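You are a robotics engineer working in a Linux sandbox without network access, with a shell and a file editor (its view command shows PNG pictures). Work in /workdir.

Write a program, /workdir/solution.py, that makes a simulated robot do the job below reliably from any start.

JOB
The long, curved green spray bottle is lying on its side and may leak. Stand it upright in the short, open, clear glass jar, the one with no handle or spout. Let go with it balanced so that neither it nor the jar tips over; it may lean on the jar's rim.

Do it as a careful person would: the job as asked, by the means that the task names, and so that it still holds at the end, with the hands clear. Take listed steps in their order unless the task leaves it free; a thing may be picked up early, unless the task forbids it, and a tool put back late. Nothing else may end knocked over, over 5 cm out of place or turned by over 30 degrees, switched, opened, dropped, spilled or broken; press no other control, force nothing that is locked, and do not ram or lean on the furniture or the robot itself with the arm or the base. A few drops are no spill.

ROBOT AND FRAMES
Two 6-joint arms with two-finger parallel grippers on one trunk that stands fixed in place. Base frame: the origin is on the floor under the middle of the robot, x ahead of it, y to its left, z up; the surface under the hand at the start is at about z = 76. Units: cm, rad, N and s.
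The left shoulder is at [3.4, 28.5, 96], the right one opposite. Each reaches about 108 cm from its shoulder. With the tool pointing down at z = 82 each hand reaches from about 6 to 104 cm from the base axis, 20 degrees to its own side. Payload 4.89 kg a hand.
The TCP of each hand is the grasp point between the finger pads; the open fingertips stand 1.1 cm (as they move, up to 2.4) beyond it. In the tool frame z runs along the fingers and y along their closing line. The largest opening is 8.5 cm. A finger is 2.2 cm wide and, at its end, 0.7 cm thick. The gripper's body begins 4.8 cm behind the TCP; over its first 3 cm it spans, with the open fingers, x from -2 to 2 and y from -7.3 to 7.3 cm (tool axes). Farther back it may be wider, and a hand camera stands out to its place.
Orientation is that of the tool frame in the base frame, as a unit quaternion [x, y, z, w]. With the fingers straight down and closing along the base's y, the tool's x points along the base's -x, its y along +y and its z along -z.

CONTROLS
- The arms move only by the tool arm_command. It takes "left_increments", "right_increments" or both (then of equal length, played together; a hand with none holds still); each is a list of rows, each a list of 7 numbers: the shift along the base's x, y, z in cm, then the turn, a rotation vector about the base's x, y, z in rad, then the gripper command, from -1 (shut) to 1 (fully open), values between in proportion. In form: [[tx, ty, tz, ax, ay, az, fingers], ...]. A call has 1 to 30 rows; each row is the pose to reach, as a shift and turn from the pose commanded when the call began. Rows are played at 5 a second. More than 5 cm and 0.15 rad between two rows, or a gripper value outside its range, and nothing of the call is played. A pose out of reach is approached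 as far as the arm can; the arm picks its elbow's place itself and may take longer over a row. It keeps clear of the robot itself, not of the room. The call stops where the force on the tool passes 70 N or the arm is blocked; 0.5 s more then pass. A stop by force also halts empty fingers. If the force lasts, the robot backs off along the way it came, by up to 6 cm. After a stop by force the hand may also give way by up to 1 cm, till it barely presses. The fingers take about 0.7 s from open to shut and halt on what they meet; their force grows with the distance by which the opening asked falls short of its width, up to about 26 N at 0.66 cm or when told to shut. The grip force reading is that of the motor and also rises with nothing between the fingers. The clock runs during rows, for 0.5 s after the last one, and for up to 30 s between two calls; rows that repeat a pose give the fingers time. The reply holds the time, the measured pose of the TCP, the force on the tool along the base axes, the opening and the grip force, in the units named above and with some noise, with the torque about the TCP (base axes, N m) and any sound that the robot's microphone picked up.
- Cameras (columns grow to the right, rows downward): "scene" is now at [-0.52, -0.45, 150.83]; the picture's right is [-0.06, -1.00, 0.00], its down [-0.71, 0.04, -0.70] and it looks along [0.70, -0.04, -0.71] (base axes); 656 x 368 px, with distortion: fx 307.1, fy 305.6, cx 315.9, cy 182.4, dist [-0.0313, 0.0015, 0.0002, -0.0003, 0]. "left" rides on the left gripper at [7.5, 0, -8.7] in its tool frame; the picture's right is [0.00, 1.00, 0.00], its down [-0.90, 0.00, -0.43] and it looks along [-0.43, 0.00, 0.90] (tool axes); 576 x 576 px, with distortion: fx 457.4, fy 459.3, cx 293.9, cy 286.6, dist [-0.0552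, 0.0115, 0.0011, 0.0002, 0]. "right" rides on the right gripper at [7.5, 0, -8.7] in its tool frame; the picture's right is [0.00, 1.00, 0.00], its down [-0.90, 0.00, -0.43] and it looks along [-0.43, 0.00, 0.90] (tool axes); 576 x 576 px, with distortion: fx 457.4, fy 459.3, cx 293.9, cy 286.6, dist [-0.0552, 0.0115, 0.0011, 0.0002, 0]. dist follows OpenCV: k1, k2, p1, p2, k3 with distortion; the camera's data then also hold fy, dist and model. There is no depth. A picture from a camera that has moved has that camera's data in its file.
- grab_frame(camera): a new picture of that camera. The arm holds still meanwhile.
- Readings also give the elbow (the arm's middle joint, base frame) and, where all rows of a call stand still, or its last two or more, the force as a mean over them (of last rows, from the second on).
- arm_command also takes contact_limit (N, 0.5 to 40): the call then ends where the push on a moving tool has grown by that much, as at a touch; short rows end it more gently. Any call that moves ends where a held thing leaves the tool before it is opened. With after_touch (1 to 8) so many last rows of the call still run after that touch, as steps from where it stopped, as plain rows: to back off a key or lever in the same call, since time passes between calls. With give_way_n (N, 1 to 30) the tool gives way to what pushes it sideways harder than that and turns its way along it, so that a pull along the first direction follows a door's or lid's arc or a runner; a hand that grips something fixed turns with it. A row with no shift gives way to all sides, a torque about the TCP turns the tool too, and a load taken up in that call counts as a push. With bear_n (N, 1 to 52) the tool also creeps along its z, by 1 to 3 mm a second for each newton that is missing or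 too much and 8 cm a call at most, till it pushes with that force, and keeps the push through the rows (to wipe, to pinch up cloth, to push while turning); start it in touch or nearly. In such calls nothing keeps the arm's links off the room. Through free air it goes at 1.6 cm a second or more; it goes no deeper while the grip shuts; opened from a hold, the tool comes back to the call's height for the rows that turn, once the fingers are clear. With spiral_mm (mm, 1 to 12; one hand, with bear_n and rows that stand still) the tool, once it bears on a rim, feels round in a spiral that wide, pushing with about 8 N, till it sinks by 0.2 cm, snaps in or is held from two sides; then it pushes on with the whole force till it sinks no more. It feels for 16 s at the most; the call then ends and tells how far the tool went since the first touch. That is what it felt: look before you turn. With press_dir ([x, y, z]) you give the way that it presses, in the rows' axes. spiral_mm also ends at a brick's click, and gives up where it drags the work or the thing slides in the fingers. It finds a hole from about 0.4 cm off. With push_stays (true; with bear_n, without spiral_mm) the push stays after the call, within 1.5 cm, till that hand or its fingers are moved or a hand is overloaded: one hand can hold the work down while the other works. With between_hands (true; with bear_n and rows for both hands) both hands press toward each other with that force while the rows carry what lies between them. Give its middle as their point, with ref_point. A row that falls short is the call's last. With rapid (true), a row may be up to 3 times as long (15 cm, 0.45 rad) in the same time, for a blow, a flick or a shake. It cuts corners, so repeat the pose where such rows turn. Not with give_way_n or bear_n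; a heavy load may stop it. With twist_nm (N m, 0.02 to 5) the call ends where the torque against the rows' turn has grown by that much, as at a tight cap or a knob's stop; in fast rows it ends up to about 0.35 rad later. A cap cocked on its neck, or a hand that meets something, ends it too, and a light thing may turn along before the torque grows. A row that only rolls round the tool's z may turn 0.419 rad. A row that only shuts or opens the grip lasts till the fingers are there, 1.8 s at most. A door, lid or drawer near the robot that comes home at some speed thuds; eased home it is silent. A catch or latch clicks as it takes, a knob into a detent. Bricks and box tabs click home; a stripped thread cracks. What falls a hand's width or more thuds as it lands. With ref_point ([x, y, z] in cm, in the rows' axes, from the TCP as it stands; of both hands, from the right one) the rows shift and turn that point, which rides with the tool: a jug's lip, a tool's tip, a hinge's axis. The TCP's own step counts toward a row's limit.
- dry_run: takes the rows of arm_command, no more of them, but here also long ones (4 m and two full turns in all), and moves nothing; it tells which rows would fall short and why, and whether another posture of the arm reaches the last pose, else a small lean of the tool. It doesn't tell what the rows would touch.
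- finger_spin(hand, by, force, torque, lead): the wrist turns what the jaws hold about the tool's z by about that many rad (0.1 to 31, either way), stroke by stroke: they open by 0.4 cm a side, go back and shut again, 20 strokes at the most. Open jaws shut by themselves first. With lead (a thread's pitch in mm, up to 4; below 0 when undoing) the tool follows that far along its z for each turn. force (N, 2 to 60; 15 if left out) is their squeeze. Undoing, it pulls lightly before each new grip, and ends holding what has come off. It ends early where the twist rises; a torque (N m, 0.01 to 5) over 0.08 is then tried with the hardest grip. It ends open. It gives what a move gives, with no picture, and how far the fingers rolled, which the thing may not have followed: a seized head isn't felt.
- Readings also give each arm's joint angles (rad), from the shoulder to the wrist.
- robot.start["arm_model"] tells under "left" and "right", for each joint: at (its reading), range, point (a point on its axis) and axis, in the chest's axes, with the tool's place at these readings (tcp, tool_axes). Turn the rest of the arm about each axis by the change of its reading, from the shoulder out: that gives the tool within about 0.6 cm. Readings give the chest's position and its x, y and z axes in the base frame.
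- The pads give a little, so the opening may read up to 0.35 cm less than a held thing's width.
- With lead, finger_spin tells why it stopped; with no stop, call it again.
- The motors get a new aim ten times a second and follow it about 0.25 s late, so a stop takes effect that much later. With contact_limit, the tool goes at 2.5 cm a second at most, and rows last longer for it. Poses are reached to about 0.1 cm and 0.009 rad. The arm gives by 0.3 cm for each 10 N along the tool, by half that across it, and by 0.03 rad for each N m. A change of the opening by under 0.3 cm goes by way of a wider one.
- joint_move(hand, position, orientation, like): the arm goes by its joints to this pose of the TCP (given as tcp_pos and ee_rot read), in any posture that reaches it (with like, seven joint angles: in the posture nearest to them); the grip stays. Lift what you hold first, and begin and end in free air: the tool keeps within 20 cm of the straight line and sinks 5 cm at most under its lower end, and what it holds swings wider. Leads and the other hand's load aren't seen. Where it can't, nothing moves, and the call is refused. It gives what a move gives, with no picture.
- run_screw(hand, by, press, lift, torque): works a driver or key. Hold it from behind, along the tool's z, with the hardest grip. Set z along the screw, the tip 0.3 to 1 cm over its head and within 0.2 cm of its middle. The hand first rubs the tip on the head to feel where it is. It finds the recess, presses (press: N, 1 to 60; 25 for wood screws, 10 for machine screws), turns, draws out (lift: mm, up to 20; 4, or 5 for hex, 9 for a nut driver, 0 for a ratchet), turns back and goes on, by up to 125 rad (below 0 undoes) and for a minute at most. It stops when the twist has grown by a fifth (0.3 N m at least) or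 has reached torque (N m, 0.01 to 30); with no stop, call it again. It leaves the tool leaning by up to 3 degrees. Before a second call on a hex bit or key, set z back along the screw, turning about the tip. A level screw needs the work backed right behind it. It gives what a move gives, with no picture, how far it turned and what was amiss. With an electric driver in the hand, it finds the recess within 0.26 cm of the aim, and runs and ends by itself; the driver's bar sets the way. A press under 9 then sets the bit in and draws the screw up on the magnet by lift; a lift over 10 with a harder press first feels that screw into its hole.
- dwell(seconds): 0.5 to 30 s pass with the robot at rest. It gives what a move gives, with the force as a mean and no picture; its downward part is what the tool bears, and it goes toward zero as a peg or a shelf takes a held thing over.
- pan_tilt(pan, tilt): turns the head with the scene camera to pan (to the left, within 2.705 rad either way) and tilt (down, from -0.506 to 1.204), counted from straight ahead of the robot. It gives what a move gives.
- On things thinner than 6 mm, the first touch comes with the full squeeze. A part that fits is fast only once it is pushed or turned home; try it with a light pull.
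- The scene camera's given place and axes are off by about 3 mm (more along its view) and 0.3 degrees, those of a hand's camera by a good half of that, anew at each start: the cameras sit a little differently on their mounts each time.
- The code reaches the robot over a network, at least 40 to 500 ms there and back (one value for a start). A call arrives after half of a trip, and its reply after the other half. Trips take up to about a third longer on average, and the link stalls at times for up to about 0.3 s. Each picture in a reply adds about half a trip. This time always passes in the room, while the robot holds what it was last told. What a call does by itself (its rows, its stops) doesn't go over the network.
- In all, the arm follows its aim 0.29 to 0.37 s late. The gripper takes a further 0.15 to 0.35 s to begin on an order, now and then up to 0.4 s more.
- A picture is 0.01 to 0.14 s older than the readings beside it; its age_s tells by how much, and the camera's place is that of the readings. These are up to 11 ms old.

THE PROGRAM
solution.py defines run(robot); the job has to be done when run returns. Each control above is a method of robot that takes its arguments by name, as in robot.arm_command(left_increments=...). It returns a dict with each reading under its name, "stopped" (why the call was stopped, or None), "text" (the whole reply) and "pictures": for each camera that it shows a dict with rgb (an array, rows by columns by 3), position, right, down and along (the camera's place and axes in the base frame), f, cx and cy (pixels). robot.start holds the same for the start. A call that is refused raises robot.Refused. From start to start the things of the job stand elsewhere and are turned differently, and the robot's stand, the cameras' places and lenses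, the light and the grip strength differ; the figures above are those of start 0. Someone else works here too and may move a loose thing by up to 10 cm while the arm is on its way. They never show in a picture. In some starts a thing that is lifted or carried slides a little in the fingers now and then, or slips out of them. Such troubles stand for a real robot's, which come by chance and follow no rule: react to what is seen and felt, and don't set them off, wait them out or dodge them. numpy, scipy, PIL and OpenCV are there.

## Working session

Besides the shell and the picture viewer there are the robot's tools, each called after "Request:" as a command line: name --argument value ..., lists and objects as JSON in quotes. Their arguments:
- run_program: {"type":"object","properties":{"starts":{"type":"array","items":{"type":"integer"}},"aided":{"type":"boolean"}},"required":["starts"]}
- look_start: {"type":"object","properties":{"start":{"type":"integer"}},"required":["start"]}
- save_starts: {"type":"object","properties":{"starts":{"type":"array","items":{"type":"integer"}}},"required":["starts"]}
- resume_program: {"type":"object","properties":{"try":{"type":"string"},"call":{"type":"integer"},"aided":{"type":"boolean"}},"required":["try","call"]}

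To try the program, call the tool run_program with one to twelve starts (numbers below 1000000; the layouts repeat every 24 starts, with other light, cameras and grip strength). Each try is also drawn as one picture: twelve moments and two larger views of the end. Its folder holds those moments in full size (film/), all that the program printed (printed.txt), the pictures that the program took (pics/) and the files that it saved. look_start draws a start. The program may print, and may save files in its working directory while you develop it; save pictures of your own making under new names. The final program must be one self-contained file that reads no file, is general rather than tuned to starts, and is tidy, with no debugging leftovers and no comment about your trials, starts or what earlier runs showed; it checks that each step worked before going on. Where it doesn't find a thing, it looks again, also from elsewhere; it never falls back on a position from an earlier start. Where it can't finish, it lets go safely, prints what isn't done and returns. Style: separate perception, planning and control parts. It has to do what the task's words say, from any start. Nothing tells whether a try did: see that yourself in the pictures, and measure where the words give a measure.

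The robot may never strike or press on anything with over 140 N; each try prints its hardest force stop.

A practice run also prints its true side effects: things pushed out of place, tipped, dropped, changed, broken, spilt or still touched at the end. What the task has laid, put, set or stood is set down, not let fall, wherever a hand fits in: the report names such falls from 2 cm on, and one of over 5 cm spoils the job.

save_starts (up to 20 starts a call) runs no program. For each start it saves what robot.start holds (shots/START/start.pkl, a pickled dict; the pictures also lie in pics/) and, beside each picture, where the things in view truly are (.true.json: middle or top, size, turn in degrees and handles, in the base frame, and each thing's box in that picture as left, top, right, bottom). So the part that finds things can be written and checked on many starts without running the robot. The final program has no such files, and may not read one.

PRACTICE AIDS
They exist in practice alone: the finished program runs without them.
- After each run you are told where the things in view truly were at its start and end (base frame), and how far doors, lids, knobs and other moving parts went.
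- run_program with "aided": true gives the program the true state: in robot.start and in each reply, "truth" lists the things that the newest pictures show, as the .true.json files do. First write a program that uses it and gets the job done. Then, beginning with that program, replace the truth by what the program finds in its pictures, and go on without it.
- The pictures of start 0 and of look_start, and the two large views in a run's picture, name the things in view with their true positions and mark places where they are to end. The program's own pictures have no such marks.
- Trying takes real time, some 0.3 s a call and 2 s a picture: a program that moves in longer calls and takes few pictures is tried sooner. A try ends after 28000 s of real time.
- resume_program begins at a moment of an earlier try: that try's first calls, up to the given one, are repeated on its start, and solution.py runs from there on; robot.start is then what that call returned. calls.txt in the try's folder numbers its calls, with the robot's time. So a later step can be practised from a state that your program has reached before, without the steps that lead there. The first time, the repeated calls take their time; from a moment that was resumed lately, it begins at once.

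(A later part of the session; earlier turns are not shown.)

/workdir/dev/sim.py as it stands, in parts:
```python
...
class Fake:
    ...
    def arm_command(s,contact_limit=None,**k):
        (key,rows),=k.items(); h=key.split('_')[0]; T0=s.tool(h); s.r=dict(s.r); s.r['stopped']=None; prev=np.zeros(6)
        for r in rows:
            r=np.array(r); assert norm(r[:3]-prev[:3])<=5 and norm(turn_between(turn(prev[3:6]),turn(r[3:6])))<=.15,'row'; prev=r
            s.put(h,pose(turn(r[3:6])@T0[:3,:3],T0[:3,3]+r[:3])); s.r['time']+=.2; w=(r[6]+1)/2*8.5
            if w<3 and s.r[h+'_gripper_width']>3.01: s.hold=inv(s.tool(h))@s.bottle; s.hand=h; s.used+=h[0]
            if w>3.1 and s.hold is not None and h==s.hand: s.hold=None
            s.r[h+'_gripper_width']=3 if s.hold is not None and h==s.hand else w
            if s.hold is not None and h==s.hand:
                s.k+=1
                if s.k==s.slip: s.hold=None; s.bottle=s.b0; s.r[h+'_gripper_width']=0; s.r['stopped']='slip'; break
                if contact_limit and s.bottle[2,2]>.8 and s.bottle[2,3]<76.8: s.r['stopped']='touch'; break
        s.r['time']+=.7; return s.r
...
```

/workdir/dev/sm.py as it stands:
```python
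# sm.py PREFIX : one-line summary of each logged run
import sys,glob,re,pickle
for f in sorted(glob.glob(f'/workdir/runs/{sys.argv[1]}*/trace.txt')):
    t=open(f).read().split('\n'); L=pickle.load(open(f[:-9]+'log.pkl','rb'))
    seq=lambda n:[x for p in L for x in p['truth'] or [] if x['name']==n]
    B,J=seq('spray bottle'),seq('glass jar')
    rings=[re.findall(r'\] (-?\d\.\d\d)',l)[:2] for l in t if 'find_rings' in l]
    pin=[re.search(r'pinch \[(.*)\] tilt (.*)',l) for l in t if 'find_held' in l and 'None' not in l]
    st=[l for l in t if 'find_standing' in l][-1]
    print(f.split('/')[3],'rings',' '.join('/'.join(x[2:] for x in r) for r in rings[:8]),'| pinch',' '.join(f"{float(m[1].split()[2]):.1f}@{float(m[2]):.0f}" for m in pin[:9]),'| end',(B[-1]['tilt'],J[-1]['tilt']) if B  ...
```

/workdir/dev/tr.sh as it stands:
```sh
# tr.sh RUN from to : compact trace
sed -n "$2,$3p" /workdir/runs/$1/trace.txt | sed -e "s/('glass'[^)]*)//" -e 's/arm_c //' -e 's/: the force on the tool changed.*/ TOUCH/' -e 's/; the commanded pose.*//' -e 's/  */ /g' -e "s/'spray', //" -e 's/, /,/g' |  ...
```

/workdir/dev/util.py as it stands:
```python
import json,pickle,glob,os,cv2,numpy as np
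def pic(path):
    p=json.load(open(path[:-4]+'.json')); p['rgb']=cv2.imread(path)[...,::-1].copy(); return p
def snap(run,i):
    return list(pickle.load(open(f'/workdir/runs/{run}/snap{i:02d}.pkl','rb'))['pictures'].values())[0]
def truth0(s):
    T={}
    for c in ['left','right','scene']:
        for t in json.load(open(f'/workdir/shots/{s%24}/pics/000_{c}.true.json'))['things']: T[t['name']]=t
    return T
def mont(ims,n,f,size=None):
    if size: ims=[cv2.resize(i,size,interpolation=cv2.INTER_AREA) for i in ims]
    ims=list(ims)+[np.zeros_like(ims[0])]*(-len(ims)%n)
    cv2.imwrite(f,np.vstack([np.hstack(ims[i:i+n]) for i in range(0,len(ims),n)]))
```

Request:
run_program --starts '[3,4,6,7,8,10,11,44]' --aided true

```text
start 3: the program ran to its end; ended at 106 s after 41 calls; force stops 0; side effects: none; picture: runs/014_start3/film.png
truly, at the start (base frame, cm): spray bottle middle [44.4, -16.2, 77.8], turned -80.0 degrees; glass jar middle [95.4, -4.2, 81.6], turned -90.0 degrees; long spline bit middle [71.8, -37.2, 77.4], turned -102.0 degrees; long spline bit middle [73.3, -37.5, 77.4], turned -102.0 degrees; long hex bit middle [74.8, -37.7, 77.4], turned -102.0 degrees; long hex bit middle [76.4, -38.1, 77.4], turned -102.0 degrees; spinner handle middle [73.5, -19.4, 77.2], turned 100.0 degrees; big ratchet middle [81.3, -29.4, 77.8], turned 177.0 degrees; blender box lid middle [101.5, -32.8, 105.1], turned to -0.0 degrees (shut 0.0, open 150.0); long star bit middle [80.1, -38.9, 77.4], turned -102.0 degrees; small ratchet middle [79.9, -24.6, 77.1], turned -164.0 degrees; long star bit middle [81.7, -39.2, 77.4], turned -102.0 degrees; bit case middle [80.6, -38.4, 77.0], turned -102.0 degrees; short hex bit middle [83.1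, -41.9, 77.4], turned -102.0 degrees; short hex bit middle [84.4, -37.6, 77.4], turned -102.0 degrees; bit case lid middle [78.1, -49.8, 77.2], turned to 180.0 degrees (shut 0.0, open 180.0)
truly, at the end (base frame, cm): spray bottle middle [95.3, -4.0, 92.8], turned -153.0 degrees; glass jar middle [95.4, -4.2, 81.6], turned -90.0 degrees; twist lid middle [94.4, 7.5, 101.3], turned -60.0 degrees; spray trigger middle [95.6, -1.6, 101.7], turned to -0.0 degrees (shut 0.0, open 16.0); reducer body middle [74.7, -3.8, 78.3], turned -90.0 degrees; worn sealing ring middle [74.2, -12.8, 76.9], turned -90.0 degrees; reducer cover middle [74.6, -12.9, 76.6], turned -90.0 degrees; valve housing middle [85.7, -8.5, 79.3], turned -90.0 degrees; sheet of squared paper middle [80.2, -8.4, 76.0], its own corners [[69.9, 8.1, 76.0], [69.9, -24.9, 76.0], [90.5, -24.9, 76.0], [90.5, 8.1, 76.0]], 100% lying open; spinner handle middle [73.5, -19.4, 77.2], turned 100.0 degrees; juice bottle middle [94.4, 7.5, 88.8], turned -60.0 degrees; small socket middle [81.7, -18.1, 76.6], turned 100.0 degrees; worn diaphragm middle [79.7, 5.1, 76.1], turned -90.0 degrees; nut middle [85.5, 2.5, 76.4], turned -90.0 degrees; small ratchet reverse lever middle [83.8, -22.6, 77.4], turned to 25.0 degrees (shut -25.0, open 25.0); small ratchet middle [79.9, -24.6, 77.1], turned -164.0 degrees
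truly, parts that move: blender box lid turns from 0 (shut) to 150 (open) degrees: -0 at the start, -0 to -0 on the way, -0 at the end; bit case lid turns from 0 (shut) to 180 (open) degrees: 180 at the start, 180 to 180 on the way, 180 at the end; small ratchet reverse lever turns from -25 (shut) to 25 (open) degrees: 25 at the start, 25 to 25 on the way, 25 at the end; small ratchet release button slides from 0 (shut) to 3 (open) mm: -0 at the start, -0 to -0 on the way, -0 at the end; spray trigger turns from 0 (shut) to 16 (open) degrees: -0 at the start, -0 to -0 on the way, -0 at the end; champagne glass box lid turns from 0 (shut) to 150 (open) degrees: -0 at the start, -0 to -0 on the way, -0 at the end
Done: the bottle stands in the jar.

start 4: the program ran to its end; ended at 102 s after 42 calls; force stops 0; side effects: none; picture: runs/014_start4/film.png
truly, at the start (base frame, cm): spray bottle middle [39.7, -15.1, 77.8], turned -79.0 degrees; glass jar middle [95.4, -9.2, 81.6], turned -90.0 degrees; long spline bit middle [71.8, -42.2, 77.4], turned -102.0 degrees; long spline bit middle [73.3, -42.5, 77.4], turned -102.0 degrees; long hex bit middle [74.8, -42.7, 77.4], turned -102.0 degrees; long hex bit middle [76.4, -43.1, 77.4], turned -102.0 degrees; bit case catch middle [75.6, -60.5, 78.5], turned to -0.0 degrees (shut 0.0, open 25.0); bit case lid middle [78.1, -54.8, 77.2], turned to 180.0 degrees (shut 0.0, open 180.0); long star bit middle [80.1, -43.9, 77.4], turned -102.0 degrees; long star bit middle [81.7, -44.2, 77.4], turned -102.0 degrees; bit case middle [80.6, -43.4, 77.0], turned -102.0 degrees; short hex bit middle [83.1, -46.9, 77.4], turned -102.0 degrees; big ratchet middle [81.3, -34.4, 77.8], turned 177.0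 degrees; short hex bit middle [84.7, -47.2, 77.4], turned -102.0 degrees; short hex bit middle [84.4, -42.6, 77.4], turned -102.0 degrees; spinner handle middle [73.5, -24.4, 77.2], turned 100.0 degrees
truly, at the end (base frame, cm): spray bottle middle [95.2, -9.0, 92.8], turned 156.0 degrees; glass jar middle [95.4, -9.2, 81.6], turned -90.0 degrees; twist lid middle [94.4, 2.5, 101.3], turned -60.0 degrees; spray trigger middle [95.7, -6.6, 101.7], turned to -0.0 degrees (shut 0.0, open 16.0); reducer body middle [74.7, -8.8, 78.3], turned -90.0 degrees; juice bottle middle [94.4, 2.5, 88.8], turned -60.0 degrees; worn sealing ring middle [74.2, -17.8, 76.9], turned -90.0 degrees; reducer cover middle [74.6, -17.9, 76.6], turned -90.0 degrees; valve housing middle [85.7, -13.5, 79.3], turned -90.0 degrees; sheet of squared paper middle [80.2, -13.4, 76.0], its own corners [[69.9, 3.1, 76.0], [69.9, -29.9, 76.0], [90.5, -29.9, 76.0], [90.5, 3.1, 76.0]], 100% lying open; spinner handle middle [73.5, -24.4, 77.2], turned 100.0 degrees; small socket middle [81.7, -23.1, 76.6], turned 100.0 degrees; worn diaphragm middle [79.7, 0.1, 76.1], turned -90.0 degrees; nut middle [85.5, -2.5, 76.4], turned -90.0 degrees; blender box lid middle [101.5, -37.8, 105.1], turned to -0.0 degrees (shut 0.0, open 150.0); small ratchet reverse lever middle [83.8, -27.6, 77.4], turned to 25.0 degrees (shut -25.0, open 25.0)
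truly, parts that move: bit case catch turns from 0 (shut) to 25 (open) degrees: -0 at the start, -0 to -0 on the way, -0 at the end; bit case lid turns from 0 (shut) to 180 (open) degrees: 180 at the start, 180 to 180 on the way, 180 at the end; blender box lid turns from 0 (shut) to 150 (open) degrees: -0 at the start, -0 to -0 on the way, -0 at the end; small ratchet reverse lever turns from -25 (shut) to 25 (open) degrees: 25 at the start, 25 to 25 on the way, 25 at the end; spray trigger turns from 0 (shut) to 16 (open) degrees: -0 at the start, -0 to -0 on the way, -0 at the end; small ratchet release button slides from 0 (shut) to 3 (open) mm: -0 at the start, -0 to -0 on the way, -0 at the end; champagne glass box lid turns from 0 (shut) to 150 (open) degrees: -0 at the start, -0 to -0 on the way, -0 at the end
Done: the bottle stands in the jar.

start 6: the program ran to its end; ended at 90 s after 44 calls; force stops 0; side effects: none; picture: runs/014_start6/film.png
truly, at the start (base frame, cm): spray bottle middle [54.8, -9.1, 77.8], turned 68.0 degrees; glass jar middle [100.4, -4.2, 81.6], turned -90.0 degrees; spray trigger middle [53.6, -18.3, 77.4], turned to -0.0 degrees (shut 0.0, open 16.0); long spline bit middle [76.8, -37.2, 77.4], turned -102.0 degrees; spinner handle middle [78.5, -19.4, 77.2], turned 100.0 degrees; long spline bit middle [78.3, -37.5, 77.4], turned -102.0 degrees; long hex bit middle [79.8, -37.7, 77.4], turned -102.0 degrees; long hex bit middle [81.4, -38.1, 77.4], turned -102.0 degrees; big ratchet middle [86.3, -29.4, 77.8], turned 177.0 degrees; small ratchet middle [84.9, -24.6, 77.1], turned -164.0 degrees; worn sealing ring middle [79.2, -12.8, 76.9], turned -90.0 degrees; long star bit middle [85.1,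 -38.9, 77.4], turned -102.0 degrees; reducer cover middle [79.6, -12.9, 76.6], turned -90.0 degrees; bit case middle [85.6, -38.4, 77.0], turned -102.0 degrees; long star bit middle [86.7, -39.2, 77.4], turned -102.0 degrees; small ratchet reverse lever middle [88.8, -22.6, 77.4], turned to 25.0 degrees (shut -25.0, open 25.0)
truly, at the end (base frame, cm): spray bottle middle [100.6, -4.0, 92.8], turned -124.0 degrees; glass jar middle [100.4, -4.2, 81.6], turned -90.0 degrees; twist lid middle [99.4, 7.5, 101.3], turned -60.0 degrees; spray trigger middle [100.9, -1.6, 101.7], turned to -0.0 degrees (shut 0.0, open 16.0); reducer body middle [79.7, -3.8, 78.3], turned -90.0 degrees; worn sealing ring middle [79.2, -12.8, 76.9], turned -90.0 degrees; reducer cover middle [79.6, -12.9, 76.6], turned -90.0 degrees; valve housing middle [90.7, -8.5, 79.3], turned -90.0 degrees; sheet of squared paper middle [85.2, -8.4, 76.0], its own corners [[74.9, 8.1, 76.0], [74.9, -24.9, 76.0], [95.5, -24.9, 76.0], [95.5, 8.1, 76.0]], 100% lying open; juice bottle middle [99.4, 7.5, 88.8], turned -60.0 degrees; spinner handle middle [78.5, -19.4, 77.2], turned 100.0 degrees; tar flake middle [86.8, -15.1, 76.1], turned -90.0 degrees; small socket middle [86.7, -18.1, 76.6], turned 100.0 degrees; worn diaphragm middle [84.7, 5.1, 76.1], turned -90.0 degrees; small ratchet reverse lever middle [88.8, -22.6, 77.4], turned to 25.0 degrees (shut -25.0, open 25.0); nut middle [90.5, 2.5, 76.4], turned -90.0 degrees
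truly, parts that move: spray trigger turns from 0 (shut) to 16 (open) degrees: -0 at the start, -0 to -0 on the way, -0 at the end; small ratchet reverse lever turns from -25 (shut) to 25 (open) degrees: 25 at the start, 25 to 25 on the way, 25 at the end; blender box lid turns from 0 (shut) to 150 (open) degrees: -0 at the start, -0 to -0 on the way, -0 at the end; small ratchet release button slides from 0 (shut) to 3 (open) mm: -0 at the start, -0 to -0 on the way, -0 at the end; champagne glass box lid turns from 0 (shut) to 150 (open) degrees: -0 at the start, -0 to -0 on the way, -0 at the end
Done: the bottle stands in the jar.

start 7: the program ran to its end; ended at 203 s after 88 calls; force stops 0; side effects: none; picture: runs/014_start7/film.png
truly, at the start (base frame, cm): spray bottle middle [57.7, -8.5, 77.8], turned 108.0 degrees; glass jar middle [100.4, -4.2, 81.6], turned -90.0 degrees; jar lid middle [83.0, 30.0, 76.7], turned -90.0 degrees; spray trigger middle [62.8, -16.3, 77.4], turned to -0.0 degrees (shut 0.0, open 16.0)
truly, at the end (base frame, cm): spray bottle middle [100.3, -4.0, 92.8], turned 152.0 degrees; glass jar middle [100.4, -4.2, 81.6], turned -90.0 degrees; twist lid middle [99.4, 7.5, 101.3], turned -60.0 degrees; spray trigger middle [100.5, -1.6, 101.7], turned to -0.0 degrees (shut 0.0, open 16.0); reducer body middle [79.7, -3.8, 78.3], turned -90.0 degrees; worn sealing ring middle [79.2, -12.8, 76.9], turned -90.0 degrees; reducer cover middle [79.6, -12.9, 76.6], turned -90.0 degrees; juice bottle middle [99.4, 7.5, 88.8], turned -60.0 degrees; valve housing middle [90.7, -8.5, 79.3], turned -90.0 degrees; sheet of squared paper middle [85.2, -8.4, 76.0], its own corners [[74.9, 8.1, 76.0], [74.9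, -24.9, 76.0], [95.5, -24.9, 76.0], [95.5, 8.1, 76.0]], 100% lying open; spinner handle middle [78.5, -19.4, 77.2], turned 100.0 degrees; small socket middle [86.7, -18.1, 76.6], turned 100.0 degrees; worn diaphragm middle [84.7, 5.1, 76.1], turned -90.0 degrees; nut middle [90.5, 2.5, 76.4], turned -90.0 degrees; diaphragm plate middle [90.5, 2.5, 76.1], turned -90.0 degrees; flat screwdriver middle [92.6, -17.0, 77.1], turned 48.0 degrees
truly, parts that move: spray trigger turns from 0 (shut) to 16 (open) degrees: -0 at the start, -0 to -0 on the way, -0 at the end; blender box lid turns from 0 (shut) to 150 (open) degrees: -0 at the start, -0 to -0 on the way, -0 at the end; small ratchet reverse lever turns from -25 (shut) to 25 (open) degrees: 25 at the start, 25 to 25 on the way, 25 at the end; small ratchet release button slides from 0 (shut) to 3 (open) mm: -0 at the start, -0 to -0 on the way, -0 at the end; champagne glass box lid turns from 0 (shut) to 150 (open) degrees: -0 at the start, -0 to -0 on the way, -0 at the end
Setback: the right arm was stopped in row 7 (right hand): the held thing left the tool; the commanded pose is now the measured one
Setback: the right arm was stopped in row 9 (right hand): the held thing left the tool; the commanded pose is now the measured one
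Done: the bottle stands in the jar.

start 8: the program ran to its end; ended at 372 s after 131 calls; force stops 0; side effects: none; picture: runs/014_start8/film.png
truly, at the start (base frame, cm): spray bottle middle [43.0, 19.8, 77.8], turned 91.0 degrees; glass jar middle [95.4, -4.2, 81.6], turned -90.0 degrees; spinner handle middle [73.5, -19.4, 77.2], turned 100.0 degrees; washing tray middle [74.0, 56.0, 80.5], turned -88.0 degrees; worn sealing ring middle [74.2, -12.8, 76.9], turned -90.0 degrees; reducer cover middle [74.6, -12.9, 76.6], turned -90.0 degrees; reducer body middle [74.7, -3.8, 78.3], turned -90.0 degrees; jar lid middle [78.0, 30.0, 76.7], turned -90.0 degrees; small ratchet middle [79.9, -24.6, 77.1], turned -164.0 degrees; long spline bit middle [71.8, -37.2, 77.4], turned -102.0 degrees; big ratchet middle [81.3, -29.4, 77.8], turned 177.0 degrees; small socket middle [81.7, -18.1, 76.6], turned 100.0 degrees; long spline bit middle [73.3, -37.5, 77.4], turned -102.0 degrees; long hex bit middle [74.8, -37.7, 77.4], turned -102.0 degrees; sheet of squared paper middle [80.2, -8.4, 76.0], its own corners [[69.9, 8.1, 76.0], [69.9, -24.9, 76.0], [90.5, -24.9, 76.0], [90.5, 8.1, 76.0]], 100% lying open; small ratchet reverse lever middle [83.8, -22.6, 77.4], turned to 25.0 degrees (shut -25.0, open 25.0)
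truly, at the end (base frame, cm): spray bottle middle [95.4, -4.0, 92.8], turned -122.0 degrees; glass jar middle [95.4, -4.2, 81.6], turned -90.0 degrees; twist lid middle [94.4, 7.5, 101.3], turned -60.0 degrees; spray trigger middle [95.8, -1.6, 101.7], turned to -0.0 degrees (shut 0.0, open 16.0); reducer body middle [74.7, -3.8, 78.3], turned -90.0 degrees; worn sealing ring middle [74.2, -12.8, 76.9], turned -90.0 degrees; reducer cover middle [74.6, -12.9, 76.6], turned -90.0 degrees; valve housing middle [85.7, -8.5, 79.3], turned -90.0 degrees; sheet of squared paper middle [80.2, -8.4, 76.0], its own corners [[69.9, 8.1, 76.0], [69.9, -24.9, 76.0], [90.5, -24.9, 76.0], [90.5, 8.1, 76.0]], 100% lying open; juice bottle middle [94.4, 7.5, 88.8], turned -60.0 degrees; spinner handle middle [73.5, -19.4, 77.2], turned 100.0 degrees; tar flake middle [81.8, -15.1, 76.1], turned -90.0 degrees; small socket middle [81.7, -18.1, 76.6], turned 100.0 degrees; worn diaphragm middle [79.7, 5.1, 76.1], turned -90.0 degrees; nut middle [85.5, 2.5, 76.4], turned -90.0 degrees; diaphragm plate middle [85.5, 2.5, 76.1], turned -90.0 degrees
truly, parts that move: small ratchet reverse lever turns from -25 (shut) to 25 (open) degrees: 25 at the start, 25 to 25 on the way, 25 at the end; blender box lid turns from 0 (shut) to 150 (open) degrees: -0 at the start, -0 to -0 on the way, -0 at the end; small ratchet release button slides from 0 (shut) to 3 (open) mm: -0 at the start, -0 to -0 on the way, -0 at the end; spray trigger turns from 0 (shut) to 16 (open) degrees: -0 at the start, -0 to -0 on the way, -0 at the end; champagne glass box lid turns from 0 (shut) to 150 (open) degrees: -0 at the start, -0 to -0 on the way, -0 at the end
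Setback: the right arm was stopped in row 14 (right hand): the held thing left the tool; the commanded pose is now the measured one
Setback: the right arm was stopped in row 9 (right hand): the held thing left the tool; the commanded pose is now the measured one
Setback: the right arm was stopped in row 9 (right hand): the held thing left the tool; the commanded pose is now the measured one
Setback: the right arm was stopped in row 7 (right hand): the held thing left the tool; the commanded pose is now the measured one
Done: the bottle stands in the jar.

start 10: the program ran to its end; ended at 106 s after 44 calls; force stops 0; side effects: none; picture: runs/014_start10/film.png
truly, at the start (base frame, cm): spray bottle middle [56.5, -4.5, 77.8], turned -81.0 degrees; glass jar middle [100.4, 0.8, 81.6], turned -90.0 degrees; spray trigger middle [52.8, 3.9, 77.4], turned to -0.0 degrees (shut 0.0, open 16.0); reducer body middle [79.7, 1.2, 78.3], turned -90.0 degrees; spinner handle middle [78.5, -14.4, 77.2], turned 100.0 degrees
truly, at the end (base frame, cm): spray bottle middle [100.5, 1.0, 92.8], turned -129.0 degrees; glass jar middle [100.4, 0.8, 81.6], turned -90.0 degrees; twist lid middle [99.4, 12.5, 101.3], turned -60.0 degrees; spray trigger middle [100.9, 3.4, 101.7], turned to -0.0 degrees (shut 0.0, open 16.0); reducer body middle [79.7, 1.2, 78.3], turned -90.0 degrees; worn sealing ring middle [79.2, -7.8, 76.9], turned -90.0 degrees; reducer cover middle [79.6, -7.9, 76.6], turned -90.0 degrees; valve housing middle [90.7, -3.5, 79.3], turned -90.0 degrees; sheet of squared paper middle [85.2, -3.4, 76.0], its own corners [[74.9, 13.1, 76.0], [74.9, -19.9, 76.0], [95.5, -19.9, 76.0], [95.5, 13.1, 76.0]], 100% lying open; spinner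 handle middle [78.5, -14.4, 77.2], turned 100.0 degrees; juice bottle middle [99.4, 12.5, 88.8], turned -60.0 degrees; small socket middle [86.7, -13.1, 76.6], turned 100.0 degrees; worn diaphragm middle [84.7, 10.1, 76.1], turned -90.0 degrees; nut middle [90.5, 7.5, 76.4], turned -90.0 degrees; small ratchet reverse lever middle [88.8, -17.6, 77.4], turned to 25.0 degrees (shut -25.0, open 25.0); flat screwdriver middle [92.6, -12.0, 77.1], turned 48.0 degrees
truly, parts that move: spray trigger turns from 0 (shut) to 16 (open) degrees: -0 at the start, -0 to -0 on the way, -0 at the end; blender box lid turns from 0 (shut) to 150 (open) degrees: -0 at the start, -0 to -0 on the way, -0 at the end; small ratchet reverse lever turns from -25 (shut) to 25 (open) degrees: 25 at the start, 25 to 25 on the way, 25 at the end; small ratchet release button slides from 0 (shut) to 3 (open) mm: -0 at the start, -0 to -0 on the way, -0 at the end; champagne glass box lid turns from 0 (shut) to 150 (open) degrees: -0 at the start, -0 to -0 on the way, -0 at the end
Done: the bottle stands in the jar.

start 11: the program ran to its end; ended at 94 s after 42 calls; force stops 0; side effects: none; picture: runs/014_start11/film.png
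truly, at the start (base frame, cm): spray bottle middle [52.4, 21.6, 77.8], turned 80.0 degrees; glass jar middle [95.4, -4.2, 81.6], turned -90.0 degrees; spinner handle middle [73.5, -19.4, 77.2], turned 100.0 degrees; spray trigger middle [53.1, 12.4, 77.4], turned to -0.0 degrees (shut 0.0, open 16.0); worn sealing ring middle [74.2, -12.8, 76.9], turned -90.0 degrees; reducer cover middle [74.6, -12.9, 76.6], turned -90.0 degrees; reducer body middle [74.7, -3.8, 78.3], turned -90.0 degrees; small ratchet middle [79.9, -24.6, 77.1], turned -164.0 degrees; jar lid middle [78.0, 30.0, 76.7], turned -90.0 degrees; small socket middle [81.7, -18.1, 76.6], turned 100.0 degrees; sheet of squared paper middle [80.2, -8.4, 76.0], its own corners [[69.9, 8.1, 76.0], [69.9, -24.9, 76.0], [90.5, -24.9, 76.0], [90.5, 8.1, 76.0]], 100% lying open; big ratchet middle [81.3, -29.4, 77.8], turned 177.0 degrees; long spline bit middle [71.8, -37.2, 77.4], turned -102.0 degrees; small ratchet reverse lever middle [83.8, -22.6, 77.4], turned to 25.0 degrees (shut -25.0, open 25.0); long spline bit middle [73.3, -37.5, 77.4], turned -102.0 degrees; valve housing middle [85.7, -8.5, 79.3], turned -90.0 degrees
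truly, at the end (base frame, cm): spray bottle middle [95.8, -4.0, 92.8], turned -141.0 degrees; glass jar middle [95.4, -4.2, 81.6], turned -90.0 degrees; twist lid middle [94.4, 7.5, 101.3], turned -60.0 degrees; spray trigger middle [95.9, -1.6, 101.7], turned to -0.0 degrees (shut 0.0, open 16.0); reducer body middle [74.7, -3.8, 78.3], turned -90.0 degrees; worn sealing ring middle [74.2, -12.8, 76.9], turned -90.0 degrees; reducer cover middle [74.6, -12.9, 76.6], turned -90.0 degrees; valve housing middle [85.7, -8.5, 79.3], turned -90.0 degrees; sheet of squared paper middle [80.2, -8.4, 76.0], its own corners [[69.9, 8.1, 76.0], [69.9, -24.9, 76.0], [90.5, -24.9, 76.0], [90.5, 8.1, 76.0]], 100% lying open; spinner handle middle [73.5, -19.4, 77.2], turned 100.0 degrees; juice bottle middle [94.4, 7.5, 88.8], turned -60.0 degrees; tar flake middle [81.8, -15.1, 76.1], turned -90.0 degrees; small socket middle [81.7, -18.1, 76.6], turned 100.0 degrees; worn diaphragm middle [79.7, 5.1, 76.1], turned -90.0 degrees; nut middle [85.5, 2.5, 76.4], turned -90.0 degrees; small ratchet reverse lever middle [83.8, -22.6, 77.4], turned to 25.0 degrees (shut -25.0, open 25.0)
truly, parts that move: spray trigger turns from 0 (shut) to 16 (open) degrees: -0 at the start, -0 to -0 on the way, -0 at the end; small ratchet reverse lever turns from -25 (shut) to 25 (open) degrees: 25 at the start, 25 to 25 on the way, 25 at the end; blender box lid turns from 0 (shut) to 150 (open) degrees: -0 at the start, -0 to -0 on the way, -0 at the end; small ratchet release button slides from 0 (shut) to 3 (open) mm: -0 at the start, -0 to -0 on the way, -0 at the end; champagne glass box lid turns from 0 (shut) to 150 (open) degrees: -0 at the start, -0 to -0 on the way, -0 at the end
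Done: the bottle stands in the jar.

start 44: the program ran to its end; ended at 1260 s after 552 calls; force stops 0; side effects: none; picture: runs/014_start44/film.png
truly, at the start (base frame, cm): spray bottle middle [48.7, 0.9, 77.8], turned 120.0 degrees; glass jar middle [101.6, -3.9, 81.7], turned 61.0 degrees; twist lid middle [94.4, 12.5, 101.3], turned -60.0 degrees; jar lid middle [78.0, 35.0, 76.7], turned -90.0 degrees; spray trigger middle [55.2, -5.7, 77.4], turned to -0.0 degrees (shut 0.0, open 16.0); spinner handle middle [73.5, -14.4, 77.2], turned 100.0 degrees; blue-striped spanner middle [80.8, 15.1, 76.3], turned -90.0 degrees; long spline bit middle [71.8, -32.2, 77.4], turned -102.0 degrees; worn diaphragm middle [79.7, 10.1, 76.1], turned -90.0 degrees; long spline bit middle [73.3, -32.5, 77.4], turned -102.0 degrees; juice bottle middle [94.4, 12.5, 88.8], turned -60.0 degrees
truly, at the end (base frame, cm): spray bottle middle [95.7, -8.6, 95.0], turned 44.0 degrees; glass jar middle [101.5, -3.8, 81.8], turned 62.0 degrees
truly, parts that move: spray trigger turns from 0 (shut) to 16 (open) degrees: -0 at the start, -0 to -0 on the way, -0 at the end; blender box lid turns from 0 (shut) to 150 (open) degrees: -0 at the start, -0 to -0 on the way, -0 at the end; small ratchet reverse lever turns from -25 (shut) to 25 (open) degrees: 25 at the start, 25 to 25 on the way, 25 at the end; small ratchet release button slides from 0 (shut) to 3 (open) mm: -0 at the start, -0 to -0 on the way, -0 at the end; big ratchet reverse lever turns from -25 (shut) to 25 (open) degrees: 25 at the start, 25 to 25 on the way, 25 at the end; champagne glass box lid turns from 0 (shut) to 150 (open) degrees: -0 at the start, -0 to -0 on the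 way, -0 at the end; big ratchet release button slides from 0 (shut) to 3 (open) mm: -0 at the start, -0 to -0 on the way, -0 at the end
Setback: the right arm was stopped in row 8 (right hand): the held thing left the tool; the commanded pose is now the measured one
Setback: the bottle is not seen standing in the jar
Setback: the jar was not found
Setback: the jar was not found
Setback: the jar was not found
Setback: the jar was not found
Setback: the jar was not found
Setback: the jar was not found
Setback: the jar was not found
Setback: the jar was not found
Not done: the bottle does not stand in the jar.
```

```bash
cd /workdir/dev && sed -i "s/if w<3 and s.r\[h+'_gripper_width'\]>3.01/if w<3.05 and s.r[h+'_gripper_width']>3.05/" sim.py; python3 sm.py 014 | cut -c1-230; n=$(grep -n ">>> Setback: the bottle is not seen" ../runs/014_start44/trace.txt | cut -d: -f1); sh tr.sh 014_start44 $((n-32)) $n | grep -v "pic.* right" | sed -e 's/find_held_bottle c [^z]*z/z/' -e 's/ERR[^p]*//' -e 's/stopped in row//' -e 's/left \[[^]]*\]//' | cut -c1-130
```

```text
014_start10 rings 41/10 49/13 50/13 44/16 46/16 31/14 | pinch 17.2@29 16.9@28 17.0@28 17.1@29 17.1@29 | end (90, 0) z [-0.01 0.01 1. ] sup [0.7 0.94]
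014_start11 rings 38/10 48/14 48/14 45/13 30/12 | pinch 16.4@30 16.4@27 16.9@28 16.8@28 | end (90, 0) z [-0.03 0.01 1. ] sup [0.64 0.9 ]
014_start3 rings 34/09 47/13 48/13 45/17 29/12 | pinch 17.0@28 16.8@28 16.9@28 16.9@28 | end (90, 0) z [-0. 0.02 1. ] sup [0.76 0.94]
014_start4 rings 40/10 49/13 49/13 45/15 29/13 | pinch 18.7@31 18.7@32 18.7@32 18.8@32 | end (90, 0) z [0. 0.01 1. ] sup [0.69 0.93]
014_start44 rings 33/12 30/11 32/14 32/21 25/24 27/22 21/11 09/08 | pinch 17.8@30 17.6@31 17.7@31 17.7@31 17.7@31 17.7@28 | end (83, 2)  find_standing_bottle None
014_start6 rings 41/11 48/12 50/14 47/18 46/18 35/16 | pinch 16.8@29 16.6@27 16.5@27 17.2@28 17.1@28 | end (90, 0) z [-0.02 0.01 1. ] sup [0.57 0.9 ]
014_start7 rings 39/11 31/10 31/10 49/12 49/16 43/14 43/15 29/12 | pinch 17.1@30 17.0@29 16.9@29 16.9@29 16.9@29 | end (90, 0) z [0.02 0.01 1. ] sup [0.73 0.89]
014_start8 rings 40/12 37/12 38/12 37/12 36/14 49/16 50/13 41/13 | pinch 17.2@29 17.3@28 17.3@28 17.4@28 17.4@28 | end (90, 0) z [-0.01 0.02 1. ] sup [0.69 0.92]
 z [-0.05 -0.21 0.98] foot [88.81 -3.92 91.19] sup [0.71 0.87] pinch [ 1.43 0.69 17.81] tilt 30.4
 find_rings [101.64 -3.7 ] 0.32 [ 83.24 -22.3 ] 0.21 [ 99.94 -13.2 ] 0.15 [104.94 -10.6 ] 0.14
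117.1 r 28 [100.23,-5.24,109.9] F [-0.3,0.0,-0.4] T [0.0,-0.01,-0.03] w 2.97 
 pic15  ([101.3,-5.8,107.9],83.0,89) 
 z [-0.01 -0.17 0.99] foot [101.41 -3.53 91.55] sup [0.77 0.82] pinch [ 1.36 0.33 17.57] tilt 30.9
 find_rings [101.64 -3.7 ] 0.25 [ 83.34 -22.3 ] 0.24 [106.94 -19. ] 0.14 [109.34 -11.8 ] 0.13
122.9 r 23 [100.11,-5.15,104.1] F [-0.2,0.0,-0.8] T [0.01,0.01,-0.01] w 2.97 
 pic17  ([101.2,-5.8,102.1],78.0,90) 
 z [-0.03 -0.15 0.99] foot [101.54 -3.75 85.64] sup [0.82 0.79] pinch [ 1.33 0.36 17.68] tilt 30.9
 find_rings [101.54 -3.6 ] 0.27 [ 83.34 -22.3 ] 0.22 [112.04 -0.4 ] 0.14 [106.94 -18.8 ] 0.14
125.9 r 17 [100.08,-4.99,100.74] F [-1.1,1.9,0.4] T [0.12,0.11,0.01] w 2.97  10 (right hand) TOUCH
 pic19  ([101.1,-5.6,98.8],79.0,90) 
 z [-0.02 -0.15 0.99] foot [101.29 -3.57 82.22] sup [0.79 0.84] pinch [ 1.33 0.28 17.73] tilt 30.8
130.1 r 25 [99.91,-4.95,99.24] F [-1.5,1.1,7.3] T [0.11,0.18,0.03] w 2.97  16 (right hand) TOUCH
 pic21  ([101.0,-5.5,97.3],76.0,90) 
 z [-0.04 -0.15 0.99] foot [101.47 -3.44 80.78] sup [0.78 0.82] pinch [ 1.29 0.25 17.71] tilt 31.0
134.0 r 17 [100.01,-5.0,97.91] F [-1.0,2.0,6.0] T [0.41,0.11,0.07] w 2.97  14 (right hand) TOUCH
 pic23  ([101.1,-5.5,96.0],89.0,88) 
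 z [-0.01 -0.2 0.98] foot [100.99 -2.61 79.51] sup [0.77 0.79] pinch [ 1.32 0.29 17.74] tilt 28.1
141.7 r 15 [99.97,-5.01,98.11] F [1.4,-0.5,0.0] T [0.03,-0.01,-0.01] w 8.5 
144.2 r 9 [93.05,-5.97,101.07] F [0.4,-0.8,-0.3] T [0.04,0.0,-0.01] w 8.5 
146.3 r 7 [78.89,-7.92,112.3] F [0.6,0.6,-1.1] T [-0.02,0.01,0.02] w 8.5 
147.9 dwell r 0 [78.9,-7.91,112.31] F [-0.1,0.3,0.7] T [0.01,0.01,0.02] w 8.5 
 pic25  ([95.7,-8.6,95.0],44.0,83) 
 find_standing_bottle None
>>> Setback: the bottle is not seen standing in the jar
```

```bash
cd /workdir/dev && cat build.sh && cat p6_job.py && cat p5_ctl.py
```

```text
cd /workdir/dev; cat p0_head.py p1_bottle.py p2_jar.py p3_arm.py p4_plan.py p5_ctl.py p6_job.py > core.py
if [ "$1" = final ]; then cp core.py ../solution.py; else cat core.py p9_dev.py $1 > ../solution.py; fi


class Job:
    """The steps of the job, each checked before the next."""

    def __init__(self, robot):
        self.body = Body(robot)
        self.jar = None         # middle of the jar's mouth
        self.lying = None       # pose in which the bottle was found
        self.hand = None        # the hand that is busy with the bottle
        self.hold = None        # the bottle's pose in that hand's tool, while it is held
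        self.heading = None     # of the fingers at the jar, while the bottle is held upright

    def attempt(self):
        self.free_hand()
        views = self.locate_jar()
        if find_standing_bottle(views, self.jar):
            return
        self.locate_bottle()
        self.pick_up()
        self.turn_upright()
        self.set_in_jar()
        self.let_go()
        self.check_result()

    # ---- Looking

    def survey(self):
        """Pairs of views of the table by the two hand cameras, from ever new places."""
        return zip(*(self.body.views_from(hand, survey_posts(hand)) for hand in HANDS))

    def head_views(self):
        self.body.park()
        for pan in (0.0, 0.45, -0.45):
            self.body.turn_head(pan, 0.85)
            yield self.body.look("scene")

    def locate_jar(self):
        """Survey the table, and look closer where that leaves doubt. Gives the last views."""
        views = []
        for pair in self.survey():
            views += pair
            best, second = rings = find_rings(views, (85, 0), (40, 55))
            if best.score > max(0.23, 1.6 * second.score):
                self.jar = best.centre
                return views
            for ring in rings:
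                hand = "left" if ring.centre[1] < 0 else "right"
                self.body.travel(OTHER[hand], rest_pose(OTHER[hand]))
                close = list(self.body.views_from(hand, jar_posts(hand, ring.centre)[:3]))
                self.body.park()
                self.jar = find_jar_near(close, ring.centre) if close else None
                if self.jar is not None:
                    return close
        raise Setback("the jar was not found")

    def locate_bottle(self):
        views = chain(self.head_views(), chain.from_iterable(self.survey()))
        sighting = next(filter(None, map(find_lying_bottle, views)), None)
        self.body.park()
        self.lying = require(sighting, "the bottle was not found").pose

    def bottle_lies_still(self, tolerance):
        """Look at the bottle under the hand. Tells whether its neck is where it was."""
        before = self.lying
        sighting = refind_lying_bottle(self.body.look(self.hand), before)
        if sighting is None:
            return False
        self.lying = sighting.pose
        return norm(apply(self.lying, spine(NECK)) - apply(before, spine(NECK))) < tolerance

    def jar_stands_still(self, view):
        """Find the jar in a view. Tells whether it is where it was."""
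        before, jar = self.jar, find_jar_near([view], self.jar)
        if jar is None:
            return False
        self.jar = jar
        return norm(jar - before) < 1.5

    def watch_jar(self):
        """Post the free hand beside the bottle's way, where its camera sees the jar."""
        body, watcher = self.body, OTHER[self.hand]
        for index in (0, 1, 2, 3, 0):
            post = jar_posts(watcher, self.jar)[index]
            reserved = run_in_space(body.models[self.hand], body.tool(self.hand),
                                    self.hold, self.jar, self.heading)
            if any(map(self.jar_stands_still, body.views_from(watcher, [post], reserved))):
                return
        raise Setback("the jar is no longer seen")

    def measure_hold(self):
        """See how the bottle sits in the fingers now. Gives the watching hand's view."""
        views = [self.body.look(OTHER[self.hand]), self.body.look(self.hand)]
        tool = self.body.tool(self.hand)
        sighting = find_held_bottle(views, tool, tool @ self.hold)
        self.hold = inv(tool) @ require(sighting, "the bottle is not seen in the hand").pose
        return views[0]

    def check_result(self):
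        self.body.wait(1.0)
        views = [self.body.look(hand) for hand in HANDS]
        require(find_standing_bottle(views, self.jar), "the bottle is not seen standing in the jar")

    # ---- Taking the bottle

    def grasp(self):
        tool = plan_grasp(self.body.models[self.hand], self.lying, self.jar)
        return require(tool, f"the bottle is out of the {self.hand} hand's reach")

    def reach_bottle(self):
        """Bring the open fingers around the neck, following the bottle if it is moved."""
        body, hand = self.body, self.hand
        body.opening[hand] = REACH_OPENING
        for _ in range(4):
            body.travel(hand, farthest_along(body.models[hand], self.grasp(), 26 * UP))
            sighting = find_lying_bottle(body.look(hand))
            self.lying = require(sighting, "the bottle is not under the hand").pose
            body.travel(hand, shifted(self.grasp(), 9 * UP))
            if self.bottle_lies_still(1.5):
                tool = self.grasp()
                body.move(hand, shifted(tool, 6 * UP))
                if body.feel(hand, tool, 0.5, 6.0) and self.bottle_lies_still(0.7):
                    return
                body.move(hand, shifted(tool, 9 * UP))
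        raise Setback("the fingers did not get around the bottle")

    def pick_up(self):
        body = self.body
        able = (hand for hand in ("right", "left")
                if plan_grasp(body.models[hand], self.lying, self.jar) is not None)
        hand = self.hand = require(next(able, None), "no hand reaches both bottle and jar")
        self.reach_bottle()
        body.grip(hand, 0.0, 6)
        if not 2.0 < body.width(hand) < 3.8:
            raise Setback("the fingers missed the bottle's neck")
        self.hold = inv(body.tool(hand)) @ self.lying
        body.move(hand, shifted(body.tool(hand), LIFT * UP), 1.5)
        self.check_grip()

    def is_holding(self):
        return self.hold is not None and self.body.width(self.hand) > 1.0

    def check_grip(self):
        if not self.is_holding():
            raise Setback("the bottle slipped out of the fingers")

    def swivel_to(self, goal):
        """Carry the bottle between lying and upright poses, never nozzle down."""
        for tool in (swivel_pose(self.body.tool(self.hand)), swivel_pose(goal), goal):
            self.body.travel(self.hand, tool)
            self.check_grip()

    def choose_heading(self):
        heading = plan_heading(self.body.models[self.hand], self.hold, self.jar)
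        return require(heading, "the jar cannot be reached with this hold")

    def turn_upright(self):
        heading = self.choose_heading()
        self.swivel_to(upright_pose(self.hold, self.jar, heading, RUN_IN))
        self.heading = heading

    # ---- Standing it in the jar

    def station(self, before=0.0, foot_z=CARRY_Z):
        return upright_pose(self.hold, self.jar, self.heading, before, foot_z)

    def foot(self):
        return (self.body.tool(self.hand) @ self.hold @ PLUMB)[:3, 3]

    def off_centre(self):
        return norm((self.foot() - self.jar)[:2])

    def set_in_jar(self):
        for _ in range(4):
            self.watch_jar()
            if self.bring_over_jar() and self.lower_into_jar():
                return
            self.withdraw()
        raise Setback("the bottle did not go into the jar")

    def bring_over_jar(self):
        """Tells whether the bottle's foot is seen right over the jar's mouth."""
        body, hand = self.body, self.hand
        body.move(hand, self.station(before=14))
        for _ in range(6):
            if not self.jar_stands_still(self.measure_hold()):
                return False
            if self.off_centre() < 0.35:
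                return True
            self.heading = self.choose_heading()
            if self.foot()[2] < CARRY_Z - 1.0:
                self.raise_foot()
            if not body.feel(hand, self.station(), 0.5, 3.0):
                return False
        return False

    def lower_into_jar(self):
        """Tells whether the bottle's foot was felt and seen to reach the jar's floor. Only
        when the foot is seen inside is anything soft in its way pushed aside."""
        def lower(foot_z, step, limit=2.5):
            return self.body.feel(self.hand, self.station(foot_z=foot_z), step, limit)

        if not (lower(JAR_RIM_Z - 1.5, 0.25) and self.jar_stands_still(self.measure_hold())
                and self.off_centre() < 1.0):
            return False
        for step, limit, slack in ((0.5, 2.5, 0.7), (0.2, 12.0, 1.0), (0.2, 10.0, 3.0)):
            touched = not (lower(JAR_FLOOR_Z + 0.7, step, limit) and lower(JAR_FLOOR_Z - 1.4, 0.1))
            self.measure_hold()
            if self.off_centre() > 2.0:
                return False
            if touched and self.foot()[2] < JAR_FLOOR_Z + slack:
                return True
        return False

    def raise_foot(self):
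        rise = max(CARRY_Z - self.foot()[2], 0.0)
        self.body.move(self.hand, shifted(self.body.tool(self.hand), rise * UP), 1.0)

    def withdraw(self):
        """Take the upright bottle out of the jar and back to where it was turned."""
        self.check_grip()
        self.raise_foot()
        way = level(self.heading)
        back = max(RUN_IN - (self.jar - self.foot()) @ way, 0.0)
        self.body.move(self.hand, farthest_along(self.body.models[self.hand],
                                                 self.body.tool(self.hand), -back * way))

    # ---- Letting go

    def let_go(self):
        """Open slowly, so that the bottle settles without a jolt, and draw the hand back."""
        body, hand = self.body, self.hand
        body.grip(hand, FULL_OPENING, 12)
        self.hand = self.hold = self.heading = None
        back = -body.tool(hand)[:3, 2]
        for shift, step in ((8 * back, 1.0), (16 * back + 4 * UP, 3.0)):
            body.move(hand, farthest_along(body.models[hand], body.tool(hand), shift), step)

    def lay_back(self):
        """Bring the held bottle down onto the table where it lay."""
        if self.heading is not None:
            self.withdraw()
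            self.heading = None
        down = self.lying @ inv(self.hold)
        self.swivel_to(farthest_along(self.body.models[self.hand], down, LIFT * UP))
        self.body.feel(self.hand, down, 0.45, 6.0)

    def free_hand(self):
        """End whatever a setback has left half done."""
        if self.hand is not None:
            if self.is_holding():
                self.lay_back()
            self.let_go()
            self.body.park()


def run(robot):
    job = Job(robot)

    def succeeds(step):
        try:
            step()
        except (Setback, robot.Refused) as problem:
            print(f"Setback: {problem}")
            return False
        return True

    if any(succeeds(job.attempt) for _ in range(ATTEMPTS)):
        print("Done: the bottle stands in the jar.")
    else:
        succeeds(job.free_hand)
        print("Not done: the bottle does not stand in the jar.")


# ======================================================================================
# Control
# ======================================================================================

FULL_OPENING, REACH_OPENING = 8.5, 6.0
ATTEMPTS = 10


class Setback(Exception):
    """A step did not work."""


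def require(result, problem):
    """Pass on the result of a search or a plan, if there is one."""
    if result is None:
        raise Setback(problem)
    return result


class Body:
    """Moves the robot and keeps its newest readings."""

    def __init__(self, robot):
        self.robot, self.readings = robot, robot.start
        self.models = {hand: ArmModel(robot.start, hand) for hand in HANDS}
        self.opening = dict.fromkeys(HANDS, FULL_OPENING)

    def tool(self, hand):
        axes = Rotation.from_quat(self.readings[f"{hand}_ee_rot"]).as_matrix()
        return pose(axes, self.readings[f"{hand}_tcp_pos"])

    def width(self, hand):
        return self.readings[f"{hand}_gripper_width"]

    def planner(self, hand, reserved=()):
        joints = {name: np.array(self.readings[f"{name}_joint angles"])[model.used]
                  for name, model in self.models.items()}
        return MotionPlanner(self.models, joints, hand, reserved)

    def look(self, camera):
        return View(self.robot.grab_frame(camera=camera)["pictures"][camera])

    def turn_head(self, pan, tilt):
        self.readings = self.robot.pan_tilt(pan=pan, tilt=tilt)

    def wait(self, seconds):
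        self.readings = self.robot.dwell(seconds=seconds)

    def play(self, hand, path, openings=None, **options):
        """Move through tool poses, one a row. Tells whether the move ran to its end."""
        openings = [self.opening[hand]] * len(path) if openings is None else openings
        steps = list(zip(path, openings))
        for first in range(0, len(steps), 30):
            origin = path[first - 1] if first else self.tool(hand)
            rows = [np.r_[tool[:3, 3] - origin[:3, 3], turn_between(origin, tool),
                          2 * opening / FULL_OPENING - 1].tolist()
                    for tool, opening in steps[first:first + 30]]
            self.readings = self.robot.arm_command(**{f"{hand}_increments": rows}, **options)
            if self.readings["stopped"]:
                return False
        return True

    def follow(self, hand, path):
        if not self.play(hand, require(path, f"the {hand} arm has no clear way")):
            raise Setback(f"the {hand} arm was {self.readings['stopped']}")

    def move(self, hand, goal, step=3.0):
        """Go straight to a pose."""
        self.follow(hand, straight_path(self.tool(hand), goal, step))

    def feel(self, hand, goal, step, limit):
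        """Go straight toward a pose, stopping at a touch. Tells whether the way was free."""
        return self.play(hand, straight_path(self.tool(hand), goal, step), contact_limit=limit)

    def travel(self, hand, goal):
        """Go to a pose on a planned route."""
        now = self.tool(hand)
        if norm(goal[:3, 3] - now[:3, 3]) > 0.4 or norm(turn_between(now, goal)) > 0.03:
            self.follow(hand, self.planner(hand).route(goal))

    def park(self):
        """Take both arms aside, first one that the other does not hem in."""
        for hand in sorted(HANDS, key=lambda h: self.planner(h).route(rest_pose(h)) is None):
            self.travel(hand, rest_pose(hand))

    def views_from(self, hand, posts, reserved=()):
        """Views of a hand's camera from those of the posts that it can get to."""
        for eye, target in posts:
            if route := self.planner(hand, reserved).route_to_view(eye, target):
                self.follow(hand, route)
                yield self.look(hand)

    def grip(self, hand, opening, rows):
        """Open or shut the fingers gradually, over so many rows."""
        start = np.clip(self.width(hand), 0, FULL_OPENING)
        openings = [*np.linspace(start, opening, rows + 1)[1:], opening, opening, opening]
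        self.opening[hand] = opening
        self.play(hand, [self.tool(hand)] * len(openings), openings)
```

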